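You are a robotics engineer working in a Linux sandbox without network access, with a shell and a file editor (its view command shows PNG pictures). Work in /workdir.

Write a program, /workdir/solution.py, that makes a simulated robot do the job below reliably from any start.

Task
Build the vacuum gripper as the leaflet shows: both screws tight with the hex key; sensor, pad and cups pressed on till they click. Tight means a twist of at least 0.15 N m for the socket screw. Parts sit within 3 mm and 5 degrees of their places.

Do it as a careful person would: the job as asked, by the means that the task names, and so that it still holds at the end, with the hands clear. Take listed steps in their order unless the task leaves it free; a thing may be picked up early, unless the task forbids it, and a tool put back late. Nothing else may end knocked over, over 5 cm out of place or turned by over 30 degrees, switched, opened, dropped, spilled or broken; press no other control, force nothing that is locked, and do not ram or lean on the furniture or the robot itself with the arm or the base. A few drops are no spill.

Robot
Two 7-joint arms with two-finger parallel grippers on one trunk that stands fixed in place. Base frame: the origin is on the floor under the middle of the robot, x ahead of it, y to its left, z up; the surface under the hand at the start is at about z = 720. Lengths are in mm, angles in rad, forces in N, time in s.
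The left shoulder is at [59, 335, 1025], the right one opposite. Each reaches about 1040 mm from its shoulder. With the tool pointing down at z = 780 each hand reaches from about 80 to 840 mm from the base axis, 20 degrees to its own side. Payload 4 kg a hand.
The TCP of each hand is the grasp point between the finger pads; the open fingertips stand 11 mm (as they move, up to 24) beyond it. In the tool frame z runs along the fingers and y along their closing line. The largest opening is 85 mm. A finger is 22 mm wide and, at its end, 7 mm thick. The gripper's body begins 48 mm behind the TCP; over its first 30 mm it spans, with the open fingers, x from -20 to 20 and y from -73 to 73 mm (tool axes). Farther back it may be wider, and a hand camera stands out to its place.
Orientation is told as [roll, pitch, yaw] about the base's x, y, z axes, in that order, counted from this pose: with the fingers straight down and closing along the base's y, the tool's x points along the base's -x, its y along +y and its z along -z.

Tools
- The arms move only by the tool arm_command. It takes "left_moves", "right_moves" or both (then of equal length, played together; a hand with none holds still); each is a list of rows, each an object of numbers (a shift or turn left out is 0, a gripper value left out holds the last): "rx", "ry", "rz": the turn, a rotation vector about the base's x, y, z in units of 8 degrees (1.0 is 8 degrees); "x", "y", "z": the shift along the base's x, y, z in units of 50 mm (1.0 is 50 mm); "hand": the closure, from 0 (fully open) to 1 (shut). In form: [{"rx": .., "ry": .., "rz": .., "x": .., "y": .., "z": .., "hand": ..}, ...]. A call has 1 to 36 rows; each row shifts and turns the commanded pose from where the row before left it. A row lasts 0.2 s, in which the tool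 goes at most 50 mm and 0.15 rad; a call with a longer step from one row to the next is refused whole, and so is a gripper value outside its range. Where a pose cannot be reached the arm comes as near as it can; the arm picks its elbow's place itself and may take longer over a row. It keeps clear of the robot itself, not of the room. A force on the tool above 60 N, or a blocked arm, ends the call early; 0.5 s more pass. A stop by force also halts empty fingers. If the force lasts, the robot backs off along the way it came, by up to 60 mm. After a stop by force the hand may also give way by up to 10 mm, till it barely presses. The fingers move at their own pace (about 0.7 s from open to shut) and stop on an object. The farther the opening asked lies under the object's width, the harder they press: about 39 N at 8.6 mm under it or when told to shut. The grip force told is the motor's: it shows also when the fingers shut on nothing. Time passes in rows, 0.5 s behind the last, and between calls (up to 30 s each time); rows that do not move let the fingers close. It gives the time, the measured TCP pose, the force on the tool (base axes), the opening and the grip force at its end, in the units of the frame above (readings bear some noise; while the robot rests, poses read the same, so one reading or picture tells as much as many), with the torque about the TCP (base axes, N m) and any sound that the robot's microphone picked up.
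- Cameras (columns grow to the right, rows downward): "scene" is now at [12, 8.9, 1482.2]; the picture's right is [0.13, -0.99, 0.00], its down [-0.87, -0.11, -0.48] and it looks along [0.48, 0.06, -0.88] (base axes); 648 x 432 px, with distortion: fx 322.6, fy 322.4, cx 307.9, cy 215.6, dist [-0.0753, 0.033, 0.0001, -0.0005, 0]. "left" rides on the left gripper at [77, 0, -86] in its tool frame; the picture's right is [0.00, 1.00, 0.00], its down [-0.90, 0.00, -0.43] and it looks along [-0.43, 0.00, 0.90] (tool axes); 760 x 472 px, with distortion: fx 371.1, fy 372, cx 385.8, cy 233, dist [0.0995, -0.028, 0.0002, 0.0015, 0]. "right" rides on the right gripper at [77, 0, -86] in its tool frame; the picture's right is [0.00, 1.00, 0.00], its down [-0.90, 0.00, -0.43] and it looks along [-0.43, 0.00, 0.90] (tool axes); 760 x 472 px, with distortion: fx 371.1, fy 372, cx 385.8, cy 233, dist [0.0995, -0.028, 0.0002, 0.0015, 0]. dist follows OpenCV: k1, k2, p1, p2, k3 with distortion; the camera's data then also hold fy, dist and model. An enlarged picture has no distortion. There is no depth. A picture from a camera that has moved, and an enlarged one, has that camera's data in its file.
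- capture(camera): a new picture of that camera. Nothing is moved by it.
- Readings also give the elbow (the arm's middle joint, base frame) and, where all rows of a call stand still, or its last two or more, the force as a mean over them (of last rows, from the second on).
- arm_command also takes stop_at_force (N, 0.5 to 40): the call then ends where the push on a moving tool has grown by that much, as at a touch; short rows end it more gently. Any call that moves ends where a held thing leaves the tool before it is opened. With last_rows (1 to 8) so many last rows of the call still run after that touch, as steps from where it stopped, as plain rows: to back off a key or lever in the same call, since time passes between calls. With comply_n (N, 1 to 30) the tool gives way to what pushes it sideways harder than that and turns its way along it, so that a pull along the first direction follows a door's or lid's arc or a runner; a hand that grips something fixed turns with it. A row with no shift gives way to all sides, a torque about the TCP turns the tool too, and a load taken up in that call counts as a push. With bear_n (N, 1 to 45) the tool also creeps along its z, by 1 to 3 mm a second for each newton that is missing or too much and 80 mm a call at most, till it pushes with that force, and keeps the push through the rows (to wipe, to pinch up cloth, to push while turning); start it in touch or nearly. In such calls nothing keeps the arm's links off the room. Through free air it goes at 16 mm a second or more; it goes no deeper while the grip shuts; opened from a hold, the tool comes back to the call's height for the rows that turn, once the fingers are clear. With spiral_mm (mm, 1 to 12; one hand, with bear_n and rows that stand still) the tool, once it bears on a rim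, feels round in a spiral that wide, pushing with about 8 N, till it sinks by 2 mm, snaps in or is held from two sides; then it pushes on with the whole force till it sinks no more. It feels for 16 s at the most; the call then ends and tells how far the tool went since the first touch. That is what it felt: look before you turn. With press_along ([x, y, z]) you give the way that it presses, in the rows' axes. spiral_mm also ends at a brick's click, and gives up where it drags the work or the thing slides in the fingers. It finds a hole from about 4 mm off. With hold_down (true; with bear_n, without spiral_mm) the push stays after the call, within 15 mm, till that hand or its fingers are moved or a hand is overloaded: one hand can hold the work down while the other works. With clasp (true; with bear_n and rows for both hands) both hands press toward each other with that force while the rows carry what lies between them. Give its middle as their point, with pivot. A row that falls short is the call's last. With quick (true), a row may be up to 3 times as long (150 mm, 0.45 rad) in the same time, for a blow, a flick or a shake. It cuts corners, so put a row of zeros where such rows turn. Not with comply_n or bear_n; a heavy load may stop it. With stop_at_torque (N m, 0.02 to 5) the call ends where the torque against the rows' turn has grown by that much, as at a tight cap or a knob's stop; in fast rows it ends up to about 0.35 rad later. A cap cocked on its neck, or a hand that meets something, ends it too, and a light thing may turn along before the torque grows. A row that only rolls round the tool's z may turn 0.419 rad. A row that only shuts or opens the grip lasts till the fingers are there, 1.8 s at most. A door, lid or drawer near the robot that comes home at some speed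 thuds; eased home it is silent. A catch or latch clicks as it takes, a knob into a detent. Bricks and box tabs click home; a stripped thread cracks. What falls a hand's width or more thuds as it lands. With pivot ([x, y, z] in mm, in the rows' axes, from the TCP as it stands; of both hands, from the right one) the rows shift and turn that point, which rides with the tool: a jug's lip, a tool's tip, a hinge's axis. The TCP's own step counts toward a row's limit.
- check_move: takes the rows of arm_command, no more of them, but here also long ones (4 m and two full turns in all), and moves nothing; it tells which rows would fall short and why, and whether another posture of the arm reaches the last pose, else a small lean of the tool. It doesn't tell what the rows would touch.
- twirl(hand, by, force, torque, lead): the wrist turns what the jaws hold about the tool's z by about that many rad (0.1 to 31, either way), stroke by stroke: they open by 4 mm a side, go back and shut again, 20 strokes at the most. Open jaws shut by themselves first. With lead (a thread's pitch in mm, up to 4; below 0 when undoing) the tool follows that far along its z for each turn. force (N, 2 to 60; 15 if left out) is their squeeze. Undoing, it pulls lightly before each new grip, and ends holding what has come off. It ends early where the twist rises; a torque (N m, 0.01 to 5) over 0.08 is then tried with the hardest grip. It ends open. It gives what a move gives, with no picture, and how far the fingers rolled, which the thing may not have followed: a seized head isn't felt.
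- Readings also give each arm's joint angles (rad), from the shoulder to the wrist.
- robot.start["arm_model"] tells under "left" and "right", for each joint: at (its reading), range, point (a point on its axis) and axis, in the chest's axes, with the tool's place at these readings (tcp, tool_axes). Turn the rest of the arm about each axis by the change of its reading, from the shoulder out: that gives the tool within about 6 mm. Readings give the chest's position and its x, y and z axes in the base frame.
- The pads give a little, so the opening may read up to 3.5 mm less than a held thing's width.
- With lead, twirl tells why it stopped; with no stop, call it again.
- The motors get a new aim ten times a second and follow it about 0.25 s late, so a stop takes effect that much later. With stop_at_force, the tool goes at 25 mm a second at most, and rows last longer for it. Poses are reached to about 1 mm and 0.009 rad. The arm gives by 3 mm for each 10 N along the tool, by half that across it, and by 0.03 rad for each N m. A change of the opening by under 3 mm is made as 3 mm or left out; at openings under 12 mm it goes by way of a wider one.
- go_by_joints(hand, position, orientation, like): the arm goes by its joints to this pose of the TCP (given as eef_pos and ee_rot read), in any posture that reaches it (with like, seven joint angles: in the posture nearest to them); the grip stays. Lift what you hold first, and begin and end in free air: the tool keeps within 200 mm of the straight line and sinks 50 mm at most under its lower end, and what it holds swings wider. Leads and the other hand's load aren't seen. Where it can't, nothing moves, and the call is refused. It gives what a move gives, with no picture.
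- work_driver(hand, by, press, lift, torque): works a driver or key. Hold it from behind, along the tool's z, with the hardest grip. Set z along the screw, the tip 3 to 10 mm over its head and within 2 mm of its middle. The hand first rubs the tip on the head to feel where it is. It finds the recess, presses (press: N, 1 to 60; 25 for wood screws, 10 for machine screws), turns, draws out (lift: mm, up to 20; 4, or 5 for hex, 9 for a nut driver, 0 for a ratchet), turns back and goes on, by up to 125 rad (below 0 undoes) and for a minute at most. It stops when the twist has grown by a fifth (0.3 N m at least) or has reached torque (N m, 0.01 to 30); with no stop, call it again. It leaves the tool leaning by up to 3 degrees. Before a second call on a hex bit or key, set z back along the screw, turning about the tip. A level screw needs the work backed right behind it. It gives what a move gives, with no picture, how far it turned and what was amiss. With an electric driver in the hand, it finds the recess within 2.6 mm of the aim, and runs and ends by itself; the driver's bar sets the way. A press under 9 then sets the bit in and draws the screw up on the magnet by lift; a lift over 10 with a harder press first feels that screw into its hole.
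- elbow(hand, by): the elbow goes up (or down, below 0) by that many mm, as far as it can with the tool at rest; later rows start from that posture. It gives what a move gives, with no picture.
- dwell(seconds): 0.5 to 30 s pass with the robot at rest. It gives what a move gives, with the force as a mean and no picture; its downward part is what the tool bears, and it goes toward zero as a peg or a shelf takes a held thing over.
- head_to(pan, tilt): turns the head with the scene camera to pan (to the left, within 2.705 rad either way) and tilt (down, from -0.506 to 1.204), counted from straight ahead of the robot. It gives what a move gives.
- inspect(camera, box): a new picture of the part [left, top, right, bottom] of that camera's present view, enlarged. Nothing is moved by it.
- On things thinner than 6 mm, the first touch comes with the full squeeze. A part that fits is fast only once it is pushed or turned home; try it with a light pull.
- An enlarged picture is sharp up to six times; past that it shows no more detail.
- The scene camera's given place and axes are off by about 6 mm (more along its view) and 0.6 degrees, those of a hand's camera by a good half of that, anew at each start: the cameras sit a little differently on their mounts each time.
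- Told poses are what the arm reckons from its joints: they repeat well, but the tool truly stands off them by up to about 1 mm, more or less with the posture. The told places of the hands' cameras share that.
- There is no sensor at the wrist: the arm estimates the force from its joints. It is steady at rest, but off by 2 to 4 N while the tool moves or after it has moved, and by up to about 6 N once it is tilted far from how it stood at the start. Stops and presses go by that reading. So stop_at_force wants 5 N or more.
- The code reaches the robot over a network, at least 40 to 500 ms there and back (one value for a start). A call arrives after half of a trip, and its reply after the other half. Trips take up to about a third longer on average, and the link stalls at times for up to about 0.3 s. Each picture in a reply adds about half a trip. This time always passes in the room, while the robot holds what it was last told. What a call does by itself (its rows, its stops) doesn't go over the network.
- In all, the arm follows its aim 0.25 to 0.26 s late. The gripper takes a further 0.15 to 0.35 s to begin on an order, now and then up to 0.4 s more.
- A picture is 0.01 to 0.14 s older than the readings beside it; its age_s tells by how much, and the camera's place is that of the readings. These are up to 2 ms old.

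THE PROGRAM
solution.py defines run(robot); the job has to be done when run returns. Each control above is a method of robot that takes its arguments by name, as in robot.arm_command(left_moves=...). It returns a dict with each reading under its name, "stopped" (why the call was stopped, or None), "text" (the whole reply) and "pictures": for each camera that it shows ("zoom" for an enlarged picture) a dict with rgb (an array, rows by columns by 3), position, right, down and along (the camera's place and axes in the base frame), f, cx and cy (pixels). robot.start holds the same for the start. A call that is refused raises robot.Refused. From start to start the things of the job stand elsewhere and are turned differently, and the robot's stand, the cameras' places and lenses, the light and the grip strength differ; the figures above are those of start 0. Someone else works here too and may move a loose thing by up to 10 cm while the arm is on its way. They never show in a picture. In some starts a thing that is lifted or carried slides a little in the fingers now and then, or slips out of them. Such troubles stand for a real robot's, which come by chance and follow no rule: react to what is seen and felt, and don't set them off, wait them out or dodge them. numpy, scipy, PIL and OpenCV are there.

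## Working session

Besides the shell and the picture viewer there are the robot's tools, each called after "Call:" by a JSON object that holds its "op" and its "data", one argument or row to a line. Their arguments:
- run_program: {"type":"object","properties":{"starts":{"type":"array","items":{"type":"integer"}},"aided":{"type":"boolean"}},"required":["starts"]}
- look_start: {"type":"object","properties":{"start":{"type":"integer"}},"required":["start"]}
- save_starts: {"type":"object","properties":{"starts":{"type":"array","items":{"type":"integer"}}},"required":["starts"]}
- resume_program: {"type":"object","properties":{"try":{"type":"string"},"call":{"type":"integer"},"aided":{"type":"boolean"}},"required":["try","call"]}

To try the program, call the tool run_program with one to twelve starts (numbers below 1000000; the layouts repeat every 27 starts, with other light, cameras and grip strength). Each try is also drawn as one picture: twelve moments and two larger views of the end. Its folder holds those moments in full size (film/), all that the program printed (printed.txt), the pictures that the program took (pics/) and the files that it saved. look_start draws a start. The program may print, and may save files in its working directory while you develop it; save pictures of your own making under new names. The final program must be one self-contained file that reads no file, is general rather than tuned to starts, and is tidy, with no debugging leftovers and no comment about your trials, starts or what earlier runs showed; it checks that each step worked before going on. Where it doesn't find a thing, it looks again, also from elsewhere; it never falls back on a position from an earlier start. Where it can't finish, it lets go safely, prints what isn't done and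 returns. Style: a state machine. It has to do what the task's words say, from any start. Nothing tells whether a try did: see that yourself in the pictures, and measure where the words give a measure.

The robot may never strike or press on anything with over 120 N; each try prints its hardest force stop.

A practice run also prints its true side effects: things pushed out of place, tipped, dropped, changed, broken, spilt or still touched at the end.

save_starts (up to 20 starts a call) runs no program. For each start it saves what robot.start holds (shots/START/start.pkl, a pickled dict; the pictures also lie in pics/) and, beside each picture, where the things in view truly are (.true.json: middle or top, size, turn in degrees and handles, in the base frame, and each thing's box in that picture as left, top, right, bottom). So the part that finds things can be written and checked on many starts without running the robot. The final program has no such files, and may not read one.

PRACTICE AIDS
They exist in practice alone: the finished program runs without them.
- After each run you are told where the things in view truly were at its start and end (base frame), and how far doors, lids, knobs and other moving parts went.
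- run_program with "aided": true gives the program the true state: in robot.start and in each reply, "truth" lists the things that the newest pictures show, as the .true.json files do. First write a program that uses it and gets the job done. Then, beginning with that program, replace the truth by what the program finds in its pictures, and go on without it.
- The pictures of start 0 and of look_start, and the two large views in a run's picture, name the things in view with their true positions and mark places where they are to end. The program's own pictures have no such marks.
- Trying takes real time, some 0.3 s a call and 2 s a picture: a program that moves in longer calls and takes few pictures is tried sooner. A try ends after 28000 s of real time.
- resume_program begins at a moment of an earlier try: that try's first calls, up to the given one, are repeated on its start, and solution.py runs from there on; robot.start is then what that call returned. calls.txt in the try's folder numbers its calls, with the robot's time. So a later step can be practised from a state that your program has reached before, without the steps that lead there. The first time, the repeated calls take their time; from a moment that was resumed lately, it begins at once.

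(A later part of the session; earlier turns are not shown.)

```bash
        """How much nearer than wanted the route comes to an obstacle; near its ends it may come as near as they are."""
        risk = -1.0
        for a, b in zip([self.arm.pose] + route, route):
            for pose in self.arm.between(a, b, 20):
                wanted = min(24, *(gap - 2 + 0.2 * np.linalg.norm(pose.p - end) for end, gap in ends))
                risk = max(risk, wanted - self.gap(obstacles, pose, width))
                if risk >= enough:
                    return risk
        return risk

    def back_off(self, distance=STANDOFF):
        pose = self.arm.pose
        self.arm.go([(pose + -distance * pose.axis, 15)])

    # Looking

    def calibrate(self, stand):
        """Finds the camera's error, the table's colour and the stand's pose; tells how well they fit."""
        arm, camera, aim = self.arm, self.camera, stand(UP * 40)
        views = []
        for twist, lean, distance, aside in CALIBRATION_VIEWS:
            R = arm.leaning(aim, lean, twist)
            pose = arm.within_reach(Pose(aim - R @ camera.mount(distance * unit([aside, -0.12, 1])), R), 725)
            self.travel(pose + UP * max(0, TABLE + 140 - pose.p[2]), STROKE)
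            views.append(camera.shoot(aim, 150))
        camera.table = table_colour(views)
        self.stand, camera.error, share = calibrate(views, stand)
        self.plate = self.stand + UP * PLATE_LEVEL
        return share

    def observe(self, point, field, slant=0.5, distance=230, earlier=(), but=(), shrink=1):
        """Goes where the point can be seen, from another side than in the earlier views, and takes a picture."""
        sights = [s for s in sight_lines(slant) if all(angle(s, point - v.pose.p) > 1.2 * slant for v in earlier)]
        screens, obstacles = Obstacles(self.bench.screens(*but)), self.surroundings()
        options = [(cost + 8 * screens.hide(point + 8 * RING[::6], point - farther * distance * sight).mean() + 3.5 * farther, pose)
                   for farther in (1, 1.2, 1.45)
                   for sight, (cost, pose) in zip(sights, self.camera.vantages(point, sights, farther * distance))]
        for cost, pose in sorted(options, key=lambda option: option[0]):
            if cost < 50 and self.gap(obstacles, pose, STROKE) > 24:
                self.travel(pose)
                return self.camera.shoot(point, field, shrink)
        raise Trouble("there is no place to look from")

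    def locate(self, kind, place, *but):
        """The pose of a thing of this kind near the place, from two or three sides; None if there is none."""
        views = []
        for count in (1, 2, 3):
            views.append(self.observe(place, kind.field, earlier=views[-1:], but=but, shrink=kind.shrink))
            if count > 1:
                pose, value = recognise(kind, views, place, self.bench, *but)
                if value > kind.proof + 0.15 or value < kind.proof - 0.15:
                    break
        return pose if value > kind.proof else None

    def refit(self, thing, pose, slack, frame=np.eye(3), views=None, but=()):
        """The thing's pose near the given one, from where the camera is or from these views, and its merit."""
        kind, place = thing.kind, pose(thing.kind.shape.middle)
        views = views or [self.camera.shoot(place, kind.field - 15, kind.shrink)]
        shots = kind.shots(views, place, self.bench.screens(thing, *but))
        pose = fit(kind.shape, pose, shots, [3.0] + SPANS, slack, frame)[0]
        return pose, merit(kind, pose, shots)

    def measure_grip(self):
        """Looks how the held thing lies in the fingers; tells how far it has slid."""
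        arm, thing = self.arm, self.held
        arm.rest()
        if not self.grips_something():
            raise Dropped("the part is no longer in the fingers")
        tool, shape = arm.pose, thing.kind.shape
        before = tool @ self.grip
        view = self.camera.shoot(before(shape.middle), thing.kind.field - 15, thing.kind.shrink)
        slack = [1.5, 0.3, 1.5, 0.01, 0.06, 0.03 if thing.kind.name == "plate" else 0.005]
        pose, value = self.refit(thing, before, slack, tool.R, [view])
        if value < thing.kind.proof + 0.1:
            shots = thing.kind.shots([view], before(shape.middle), [])
            lies = [turn(a * tool.R[:, 1]) @ before.R for a in np.arange(-0.8, 0.81, 0.1)]
            for _, guess in guesses(shape, shots, before(shape.middle), lies, 8, 8)[:4]:
                found = self.refit(thing, onto_fingers(guess, before, tool, view, shape), slack, tool.R, [view])
                pose, value = max((pose, value), (found[0], found[1] - 0.08), key=lambda f: f[1])
        if value > thing.kind.proof - 0.15:
            thing.pose, self.grip = pose, tool.inverse() @ pose
        else:
            thing.pose = before
        return np.linalg.norm(thing.pose(shape.skin) - before(shape.skin), axis=1).max()

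    def measure_work(self):
        """Measures the mounted plate, or the stand while there is none, from where the camera is."""
        plate = next((thing for thing in self.bench.of_kind(KINDS["plate"]) if thing.seat), None)
        view = self.camera.shoot(self.plate(UP * 15), 170)
        if plate:
            pose, value = self.refit(plate, self.plate, [1.5, 1.5, 1, 0.003, 0.003, 0.02], views=[view])
            if value > 0.25:
                self.plate = plate.pose = pose
        else:
            screens = [s for thing in self.bench.things for s in thing.solids]
            shot = Shot(view, self.stand.p, STAND.radius, screens=screens)
            pose, share, count = fit(STAND, self.stand, [shot], SPANS[1:], [0.7, 0.7, 0.5, 0, 0, 0.005])
            self.plate = (pose if share * count > 25 else self.stand) + UP * PLATE_LEVEL

    # Taking up and putting down

    def grips_something(self):
        hold = self.hold
        return self.arm.read("grip_force") > 2 and max(hold.width - 6, hold.width - hold.squeeze) - 0.5 < self.arm.opening < hold.width + 3

    def pick(self, thing, visit):
        """Grips the thing as planned, after a last look at it, and lifts it clear."""
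        arm, hold = self.arm, visit.hold
        self.travel(visit.tool + -STANDOFF * visit.tool.axis, min(hold.width + PLAY, STROKE))
        tilts = 0.02 * (min(thing.pose.tilt, np.pi - thing.pose.tilt) > 0.01)
        pose, value = self.refit(thing, visit.pose, [2, 2, 0.5, tilts, tilts, 0.06])
        thing.sure = False
        if value < thing.kind.proof - 0.1 or np.linalg.norm(pose.p - visit.pose.p) > 4:
            raise Trouble(f"the {thing.kind.name} is not where it was")
        tool = pose @ visit.pose.inverse() @ visit.tool
        if arm.feel(tool, step=5) > 2.5:
            self.back_off()
            raise Trouble(f"something is in the way of the fingers at the {thing.kind.name}")
        arm.settle(tool, 0.7)
        missed = tool.local(arm.pose.p) * [1, 0, 1]
        self.hold = hold
        arm.set_width(hold.width - hold.squeeze)
        arm.rest()
        if not self.grips_something():
            arm.set_width(hold.width + PLAY)
            self.back_off()
            raise Trouble(f"the fingers did not get the {thing.kind.name}")
        self.held, self.grip, thing.seat = thing, tool.inverse() @ pose + -missed, None
        arm.go([(tool + shift, 12) for shift in visit.way])

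    def hover(self, goals, height):
        """Brings the held thing over the best of the goals, as it really lies in the fingers; gives the visit."""
        for _ in range(3):
            grips = [(self.grip.inverse(), 0.0, self.hold)]
            visits = (best_visit(self.bench, self.arm, self.held, grips, goals, daring) for daring in (0, 1.5))
            visit = next((visit for visit in visits if visit), None)
            if not visit:
                break
            self.travel(visit.tool + UP * height)
            if self.measure_grip() < 3:
                return visit
        raise Trouble(f"the {self.held.kind.name} cannot be put there as it lies in the fingers")

    def let_go(self):
        thing, arm = self.held, self.arm
        thing.pose, thing.sure = arm.pose @ self.grip, False
        arm.set_width(self.hold.width + PLAY)
        self.held = None
        self.back_off()

    def lay_down(self, poses):
        """Lays the held thing on the table, in the best of these poses."""
        visit = self.hover([(pose, 0.0) for pose in poses], 35)
        self.arm.feel(visit.pose @ self.grip.inverse(), step=5)
        self.let_go()

    def insert(self, seat):
        """Puts the held thing on its pins or in its hole, and lets go."""
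        arm = self.arm
        frame = self.stand + UP * PLATE_LEVEL if seat is KEY_SEAT else self.plate
        visit = self.hover(seat.goals(frame), seat.entry - seat.drops[0] + 22)
        depth = seat.entry - (visit.pose(seat.kind.shape.middle) - seat.pose(frame)(seat.kind.shape.middle))[2]
        for attempt in range(3):
            if attempt:
                arm.go([(arm.pose + UP * 22, 10)])
                self.measure_grip()
            if seat is not KEY_SEAT:
                self.measure_work()
            tool = (frame if seat is KEY_SEAT else self.plate) @ frame.inverse() @ visit.pose @ self.grip.inverse()
            above = tool + UP * (depth + 3)
            if arm.feel(above, step=5) > 2:
                continue
            arm.settle(above, 0.35)
            short = arm.feel(tool, step=3 if depth < 15 else 5)
            if short > max(depth - 5, 2.5):
                self.wriggle()
                short = arm.pose.p[2] - tool.p[2]
            if short <= max(depth - 5, 2.5):
                self.let_go()
                return
        arm.go([(arm.pose + UP * 30, 10)])
        raise Trouble(f"the {seat.kind.name} does not go into its place")

    def wriggle(self):
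        """Feels round for the hole with a light push."""
        self.arm.play([{}] * 3, bear_n=8, spiral_mm=4, press_along=[0, 0, -1])

    # Pressing and screwing

    def pressing_pose(self, thing, seat):
        """The cost and the tool pose for laying the shut fingertips on top of the thing."""
        top = seat.pose(self.plate)(UP * (thing.kind.shape.height + 1))
        tips = np.array([(11 * a, 7 * b, fingertip(0)) for a, b in CORNERS])
        hurdles, options = Obstacles(self.bench.hurdles(thing)), [(np.inf, None)]
        for lean, twist in itertools.product(np.arange(0, 0.45, 0.05), np.arange(-4, 5) * np.pi / 8):
            R = self.arm.leaning(top, lean, twist)
            lowest = np.average(tips, 0, np.exp(-(tips @ R[2]) / 0.4))
            pose = Pose(top - R @ lowest, R)
            if clearance(hurdles, pose, 0, 4) > 3:
                options.append((self.arm.strain(pose.p + 15 * UP, R) + (lean / 0.12) ** 2, pose))
        return min(options, key=lambda option: option[0])

    def press(self, tool):
        """Presses down with the shut fingertips, in small steps, till there is a click; tells if there was one."""
        arm = self.arm
        self.travel(tool + UP * 25, 0.0)
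        arm.rest()
        arm.feel(tool + UP * 5, step=5)
        arm.settle(tool + UP * 5)
        arm.rest()
        idle, pushed, arm.sounds = arm.force, np.zeros(3), ""
        if arm.feel(tool + -4 * UP, step=2.5) > 0.8:
            for _ in range(12):
                arm.rest()
                load = arm.force - idle
                if "snap" in arm.sounds or load[2] > PRESS_LIMIT - 4:
                    break
                # Under load the arm gives way sideways too, which would jam the part: the steps make up for it.
                step = np.array([*(0.22 * load[:2]), -min(2.2, 0.3 * (PRESS_LIMIT - load[2]))])
                pushed += step
                if arm.play([dict(zip("xyz", map(float, step / 50)))]):
                    pushed[:] = 0
                    break
        arm.play([dict(zip("xyz", map(float, shift / 50))) for shift in (-pushed, 12 * UP, 25 * UP)])
        return "snap" in arm.sounds

    def drive(self, seat):
        """Turns the screw in with the held key till it is tight."""
        arm = self.arm
        tip = seat.pose(self.plate)(UP * (SCREW.height + 6))

        def over_screw(height):
            for lean in np.arange(0, 0.2, 0.004):
                R = arm.leaning(tip, lean)
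                tool = Pose(tip - R @ self.grip.p, R)
                if np.linalg.norm(tool.p - WRIST_TO_TCP * tool.axis - arm.shoulder) < 730:
                    break
            return tool + -height * tool.axis

        self.travel(arm.within_reach(over_screw(45), 729))
        self.measure_grip()
        if np.hypot(*self.grip.p[:2]) > 3:
            raise Trouble("the key has slid in the fingers")
        if arm.feel(over_screw(0), step=5) > 3:
            self.back_off()
            raise Trouble("the key met something over the screw")
        for _ in range(8):
            arm.rest()
            if arm.pose.axis[2] > over_screw(0).axis[2] + 3e-4 or arm.off(Pose(over_screw(0).p, arm.pose.R)) > 1:
                arm.settle(over_screw(0))
            arm.call("work_driver", hand=arm.name, by=90, press=10, lift=5, torque=TIGHT_TORQUE)
            if "twist has" in arm.reply["text"]:
                break
        tight = "twist has" in arm.reply["text"]
        self.back_off(35)
        return tight


def onto_fingers(guess, before, tool, view, shape):
    """A guess at a held thing's pose, slid along the line of sight to where it is nearest to its last pose."""
    middle = guess(shape.middle)
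    ray = unit(middle - view.pose.p)
    shift = (before(shape.middle) - middle) @ ray * ray
    shift -= (middle + shift - before(shape.middle)) @ tool.R[:, 1] * tool.R[:, 1]
    return guess + shift


EOF
cat > src/l_job.py <<'EOF'
# ---------------------------------------------------------------------------------------------
# The job
# ---------------------------------------------------------------------------------------------

TROUBLES_PER_STEP = 10
KEY_GRIPS = [(Pose((0, 0, KEY.height - 24 + fingertip(16)), R), 0.0, HOLDS["key"][0]) for R in HOLDS["key"][0].tools]


class Job:
    """The state machine. Each state is a method that gives the next state, or None at the end."""

    def __init__(self, robot):
        self.robot = robot
        self.left, self.right = self.hands = Hand(robot, "left"), Hand(robot, "right")
        self.left.other, self.right.other = self.right, self.left
        self.bench = None
        self.done, self.tight = {}, set()
        self.seat = self.thing = self.take = self.leave = None
        self.troubles = self.searches = 0
        self.inspections = 0

    def run(self):
        state = self.find_bench
        while state:
            try:
                state = state()
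            except (Trouble, self.robot.Refused) as trouble:
                print(f"{state.__name__}: {trouble}")
                self.troubles += 1
                self.dropped = isinstance(trouble, Dropped)
                if self.troubles > TROUBLES_PER_STEP + 3:
                    state = self.report
                elif self.troubles > TROUBLES_PER_STEP:
                    state = self.finish
                else:
                    state = self.recover

    # What the states share

    @property
    def arms(self):
        return [hand.arm for hand in self.hands]

    def hand_of(self, arm):
        return self.left if arm is self.left.arm else self.right

    def hand_for(self, place):
        """The hand that is at work if the place is not far over on the other side, else the one on that side."""
        return max(self.hands, key=lambda hand: hand.arm.side * place[1] + (0 if hand.parked else 140))

    def missing(self, kind):
        return sum(seat.kind is kind for seat in SEATS + [KEY_SEAT]) - len(self.bench.of_kind(kind))

    def scan(self, points, slant):
        """Takes pictures till all these points of the table have been seen."""
        views = []
        screens = Obstacles(self.bench.screens())
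        for hand in sorted(self.hands, key=lambda hand: hand.parked):
            mine = np.array([self.hand_for(p) is hand or not hand.other.parked and hand.parked for p in points], bool)
            while mine.any():
                open_ = points[mine]
                first = open_[(open_[:, 1] * hand.arm.side + 0.1 * abs(open_[:, 0] - hand.arm.pose.p[0]) * -1).argmax()]
                near = open_[np.linalg.norm(open_ - first, axis=1) < 120]
                aim = near[(np.linalg.norm(near[:, None] - open_, axis=2) < 115).sum(1).argmax()]
                view = hand.observe(aim, 220, slant, 300)
                seen = (view.inside(view.project(points), 25) & ~Obstacles(view.hand).hide(points, view.pose.p)
                        & ~screens.hide(points, view.pose.p)) | (np.linalg.norm(points - aim, axis=1) < 70)
                points, mine = points[~seen], mine[~seen]
                views.append(view)
        return views

    def search(self, kinds, around=None, radius=np.inf, thorough=False):
        """Looks over the table, or round a place, and adds the missing things of these kinds that it finds."""
        bench = self.bench
        points = bench.stand([(x, y, 15) for x in range(-345, 256, 30) for y in range(-525, 526, 30)])
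        if around is not None:
            points = points[np.linalg.norm((points - around)[:, :2], axis=1) < radius]
        points = points[[not Obstacles(bench.sheet(0)).hide(p[None], p + 600 * UP)[0] for p in points]]
        views = self.scan(points, 0.55 if thorough else 0.25)
        for kind in kinds:
            places = [place for value, place in sightings(kind, views, bench, thorough)[:self.missing(kind) + 3]
                      if value > kind.proof - (0.3 if thorough else 0.15)] if self.missing(kind) else []
            while places and self.missing(kind):
                likely = places[:self.missing(kind)]
                place = places.pop(int(np.argmin([self.hand_for(place).parked for place in likely])))
                pose = self.hand_for(place).locate(kind, place)
                if pose and all(np.linalg.norm(pose(kind.shape.middle) - thing.middle) > 8 for thing in bench.of_kind(kind)):
                    bench.things.append(Thing(kind, pose))

    def make_sure(self, thing):
        """Finds a thing again that may have moved, or forgets it if it is not near where it was."""
        pose = self.hand_for(thing.middle).locate(thing.kind, thing.middle, thing)
        if pose:
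            thing.pose, thing.sure = pose, True
        else:
            self.bench.things.remove(thing)
            self.search([thing.kind], thing.middle, 140)

    def errand(self, things, goals):
        """Plans the next carry of one of the things, or of a thing that is in their way."""
        bench, best = self.bench, (np.inf,)
        for thing in things:
            best = min(best, (*plan(bench, self.arms, thing, goals), thing), key=lambda b: b[0])
            if best[0] < CARRY_COST + 2.5:
                break
        if np.isinf(best[0]):
            best = self.unblock(things[0], goals)
        if np.isinf(best[0]):
            things[0].sure = False
            raise Trouble(f"no grip is found for the {things[0].kind.name}")
        _, self.take, self.leave, self.thing = best
        return self.pick

    def unblock(self, thing, goals):
        """A carry that frees the thing of a neighbour, else one that passes closer to what is in the way."""
        bench = self.bench
        near = sorted((other for other in bench.things if other is not thing and not other.seat
                       and np.linalg.norm(other.middle - thing.middle) < 70 + other.kind.shape.radius + thing.kind.shape.radius),
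                      key=lambda other: np.linalg.norm(other.middle - thing.middle))
        for count in range(1, len(near) + 1):
            if np.isfinite(plan(bench, self.arms, thing, goals, near[:count])[0]):
                aside = plan(bench, self.arms, near[count - 1], [])
                if np.isfinite(aside[0]):
                    return *aside, near[count - 1]
        for daring in (1.5, 3.5):
            best = plan(bench, self.arms, thing, goals, daring=daring)
            if np.isfinite(best[0]):
                break
        return *best, thing

    def will_be_shut_in(self, thing):
        """Whether the thing will be much harder to take up once the steps before its own are done."""
        if np.linalg.norm(thing.middle - self.bench.stand.p) > 150:
            return False
        earlier = list(itertools.takewhile(lambda seat: seat.kind is not thing.kind, SEATS))
        later = Bench(self.bench.stand, self.bench.leaflet)
        later.things = [other for other in self.bench.things if all(other.kind is not seat.kind for seat in earlier)]
        now = plan(later, self.arms, thing, [])[0]
        later.things += [Thing(seat.kind, seat.pose(self.right.plate)) for seat in earlier]
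        return plan(later, self.arms, thing, [])[0] > now + 2.5

    def sits_right(self, hand, thing, seat, views=None, sunk=0.0):
        """Whether the pictures show the thing in its seat; sunk is how far below that it is expected."""
        kind, wanted = thing.kind, seat.pose(hand.plate) + -sunk * UP
        pose, value = hand.refit(thing, wanted, [0.8, 0.8, 2, 0.02, 0.02, 0.02], views=views)
        return value > kind.proof - 0.1 and np.linalg.norm(pose(kind.shape.middle) - wanted(kind.shape.middle)) < 2.8

    # The states

    def find_bench(self):
        for hand in self.hands:
            hand.park()
        self.left.arm.rest()
        view = View(self.robot.inspect(camera="scene", box=[0, 0, *self.robot.start["pictures"]["scene"]["rgb"].shape[1::-1]])["pictures"]["zoom"])
        stand = find_stand(view)
        leaflet, share = find_leaflet(view, stand)
        if share < 0.5:
            raise Trouble("the bench is not recognised")
        self.bench = self.left.bench = self.right.bench = Bench(stand, leaflet)
        self.bench.things.append(Thing(KEY_SEAT.kind, stand @ KEY_HOME))
        return self.calibrate

    def calibrate(self):
        for hand in (self.right, self.left):
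            if hand.calibrate(self.bench.stand) < 0.55:
                raise Trouble(f"the stand is not recognised by the {hand.arm.name} camera")
            self.bench.stand = hand.stand
        key = self.bench.things[0]
        key.pose, key.seat = self.right.stand @ KEY_HOME, KEY_SEAT
        return self.survey

    def survey(self):
        self.search(KINDS.values())
        return self.choose

    def choose(self):
        """Decides what is to be done next."""
        bench = self.bench
        unsure = [thing for thing in bench.things if not thing.sure]
        if unsure:
            self.make_sure(unsure[0])
            return self.choose
        key = next(iter(bench.of_kind(KEY_SEAT.kind)), None)
        self.seat = next((seat for seat in SEATS if seat not in self.done), None) if key and key.seat else KEY_SEAT
        if self.seat not in (KEY_SEAT, GASKET_SEAT, PLATE_SEAT, *SCREW_SEATS) and len(self.tight) < len(SCREW_SEATS):
            return self.fetch_key
        if not self.seat:
            return self.inspect
        if self.seat is PLATE_SEAT:
            for thing in bench.things:
                if not thing.seat and thing.kind is not PLATE_SEAT.kind and self.will_be_shut_in(thing):
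                    return self.errand([thing], [])
        things = [thing for thing in bench.of_kind(self.seat.kind) if not thing.seat]
        if not things:
            return self.look_again
        place = self.seat.pose(self.right.plate).p
        things.sort(key=lambda thing: np.linalg.norm(thing.middle - place))
        return self.errand(things, self.seat.goals(self.right.plate))

    def look_again(self):
        """Searches round the stand, then the whole table, from ever other sides."""
        self.searches += 1
        if self.searches > 4:
            print(f"no {self.seat.kind.name} is found")
            return self.finish
        radius = 200 if self.searches == 1 else np.inf
        self.search([self.seat.kind], self.bench.stand.p, radius, thorough=self.searches != 2)
        return self.choose

    def pick(self):
        self.hand_of(self.take.arm).pick(self.thing, self.take)
        at_seat = np.linalg.norm((self.leave.pose.p - self.seat.pose(self.right.plate).p)[:2]) < 1
        return self.insert if at_seat and self.thing.kind is self.seat.kind else self.lay_down

    def lay_down(self):
        self.hand_of(self.take.arm).lay_down([self.leave.pose])
        return self.choose

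    def insert(self):
        hand = self.hand_of(self.take.arm)
        hand.arm.sounds = ""
        hand.insert(self.seat)
        return self.check

    def check(self):
        """Looks whether the thing has come to its seat."""
        hand, thing, seat = self.hand_of(self.take.arm), self.thing, self.seat
        thing.pose = seat.pose(hand.plate)
        views = None
        for _ in range(3):
            if self.sits_right(hand, thing, seat, views):
                thing.sure, thing.seat = True, seat
                return self.press if seat.click and "snap" not in hand.arm.sounds else self.tick_off
            views = [hand.observe(thing.middle, thing.kind.field, earlier=views or (), but=[thing], shrink=thing.kind.shrink)]
        raise Trouble(f"the {seat.name} does not sit right")

    def press(self):
        poses = [(*hand.pressing_pose(self.thing, self.seat), hand) for hand in self.hands]
        _, tool, hand = min(poses, key=lambda p: p[0] + 1.5 * p[2].parked)
        if not tool or not hand.press(tool):
            raise Trouble(f"the {self.seat.name} did not click")
        return self.tick_off

    def tick_off(self):
        if self.seat is not KEY_SEAT:
            self.done[self.seat] = self.thing
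            self.troubles = self.searches = 0
        return self.choose

    def fetch_key(self):
        hand, bench = self.right, self.bench
        self.thing, self.seat = bench.of_kind(KEY_SEAT.kind)[0], KEY_SEAT
        hand.observe(hand.plate(UP * 15), 170)
        hand.measure_work()
        self.take = best_visit(bench, hand.arm, self.thing, KEY_GRIPS, [(self.thing.pose, 0.0)])
        if not self.take:
            raise Trouble("the key cannot be reached")
        hand.pick(self.thing, self.take)
        return self.tighten

    def tighten(self):
        for seat in SCREW_SEATS:
            if seat not in self.tight:
                if not self.right.drive(seat):
                    raise Trouble(f"the {seat.name} does not get tight")
                self.tight.add(seat)
                self.done[seat].pose += -SCREW_TRAVEL * UP
        return self.insert

    def inspect(self):
        """A last look at all the mounted things."""
        hand, views = self.hand_for(self.bench.stand.p), []
        for _ in range(2):
            views.append(hand.observe(hand.plate(UP * 25), 170, 0.6, earlier=views))
        for seat, thing in self.done.items():
            self.sits_right(hand, thing, seat, views, SCREW_TRAVEL * (seat in self.tight))
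        return self.finish

    def recover(self):
        """Frees the hands after a trouble."""
        if not self.bench:
            return self.find_bench
        for hand in self.hands:
            if hand.held and (self.dropped or not hand.grips_something()):
                thing, hand.held = hand.held, None
                thing.pose = hand.arm.pose @ hand.grip
                self.bench.things.remove(thing)
                hand.back_off()
                self.search([thing.kind], thing.middle, 140)
            elif hand.held and hand.held.kind is KEY_SEAT.kind:
                self.seat = KEY_SEAT
                return self.insert
            elif hand.held:
                hand.lay_down(resting_poses(self.bench, hand.held))
        if not (self.left.stand and self.right.stand):
            return self.calibrate
        if self.thing and self.thing.seat and self.thing.seat.click and self.thing.seat not in self.done:
            return self.press
        return self.choose

    def finish(self):
        for hand in self.hands:
            if hand.held:
                hand.lay_down(resting_poses(self.bench, hand.held))
            hand.park()
        return self.report

    def report(self):
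        open_ = [seat.name for seat in SEATS if seat not in self.done]
        open_ += [f"tightening the {seat.name}" for seat in SCREW_SEATS if seat not in self.tight]
        print("Not done: " + ", ".join(open_) if open_ else "The gripper is built.")


def run(robot):
    Job(robot).run()
EOF
sed -i 's/^PLATE_LEVEL = 49.2/PLATE_LEVEL = 49.2\nSCREW_TRAVEL = 6.8/' src/j_seats.py; cat runs/010_start0/calls.txt | head -3; ls runs | tail -3; ls runs/014*/ | head -20
```

```text
1 1.4 s arm_command
2 7.1 s arm_command
3 8.1 s arm_command
014_start7
014_start8
014_start9
runs/014_start1/:
calls.txt
data.pkl
film
film.png
pics
printed.txt
solution.py

runs/014_start10/:
calls.txt
data.pkl
film
film.png
pics
printed.txt
solution.py

runs/014_start13/:
calls.txt
```

```bash
cd /workdir; ls; wc -l src/*.py
```

```text
__pycache__
cal.pkl
cal0.pkl
dat.py
gather.py
last.sh
layout_rough.pkl
leaf.pkl
lib0.py
m1.py
m2.py
m3.py
meas.py
mkb.py
mont.py
pics
ref.pkl
runs
shots
solution.py
src
start0
t1.py
t10.py
t11.py
t12.py
t13.py
t14.pkl
t14.py
t15.py
t16.py
t17.py
t18.py
t2.py
t3.py
t4.py
t5.py
t6.py
t7.py
t8.py
t9.py
things.pkl
v
  164 src/a_geometry.py
   56 src/b_hand.py
  131 src/c_shapes.py
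  180 src/d_arm.py
  116 src/e_view.py
  148 src/f_fit.py
  134 src/g_kinds.py
  130 src/h_bench.py
  268 src/i_plan.py
   44 src/j_seats.py
  334 src/k_hand.py
  315 src/l_job.py
 2020 total
```

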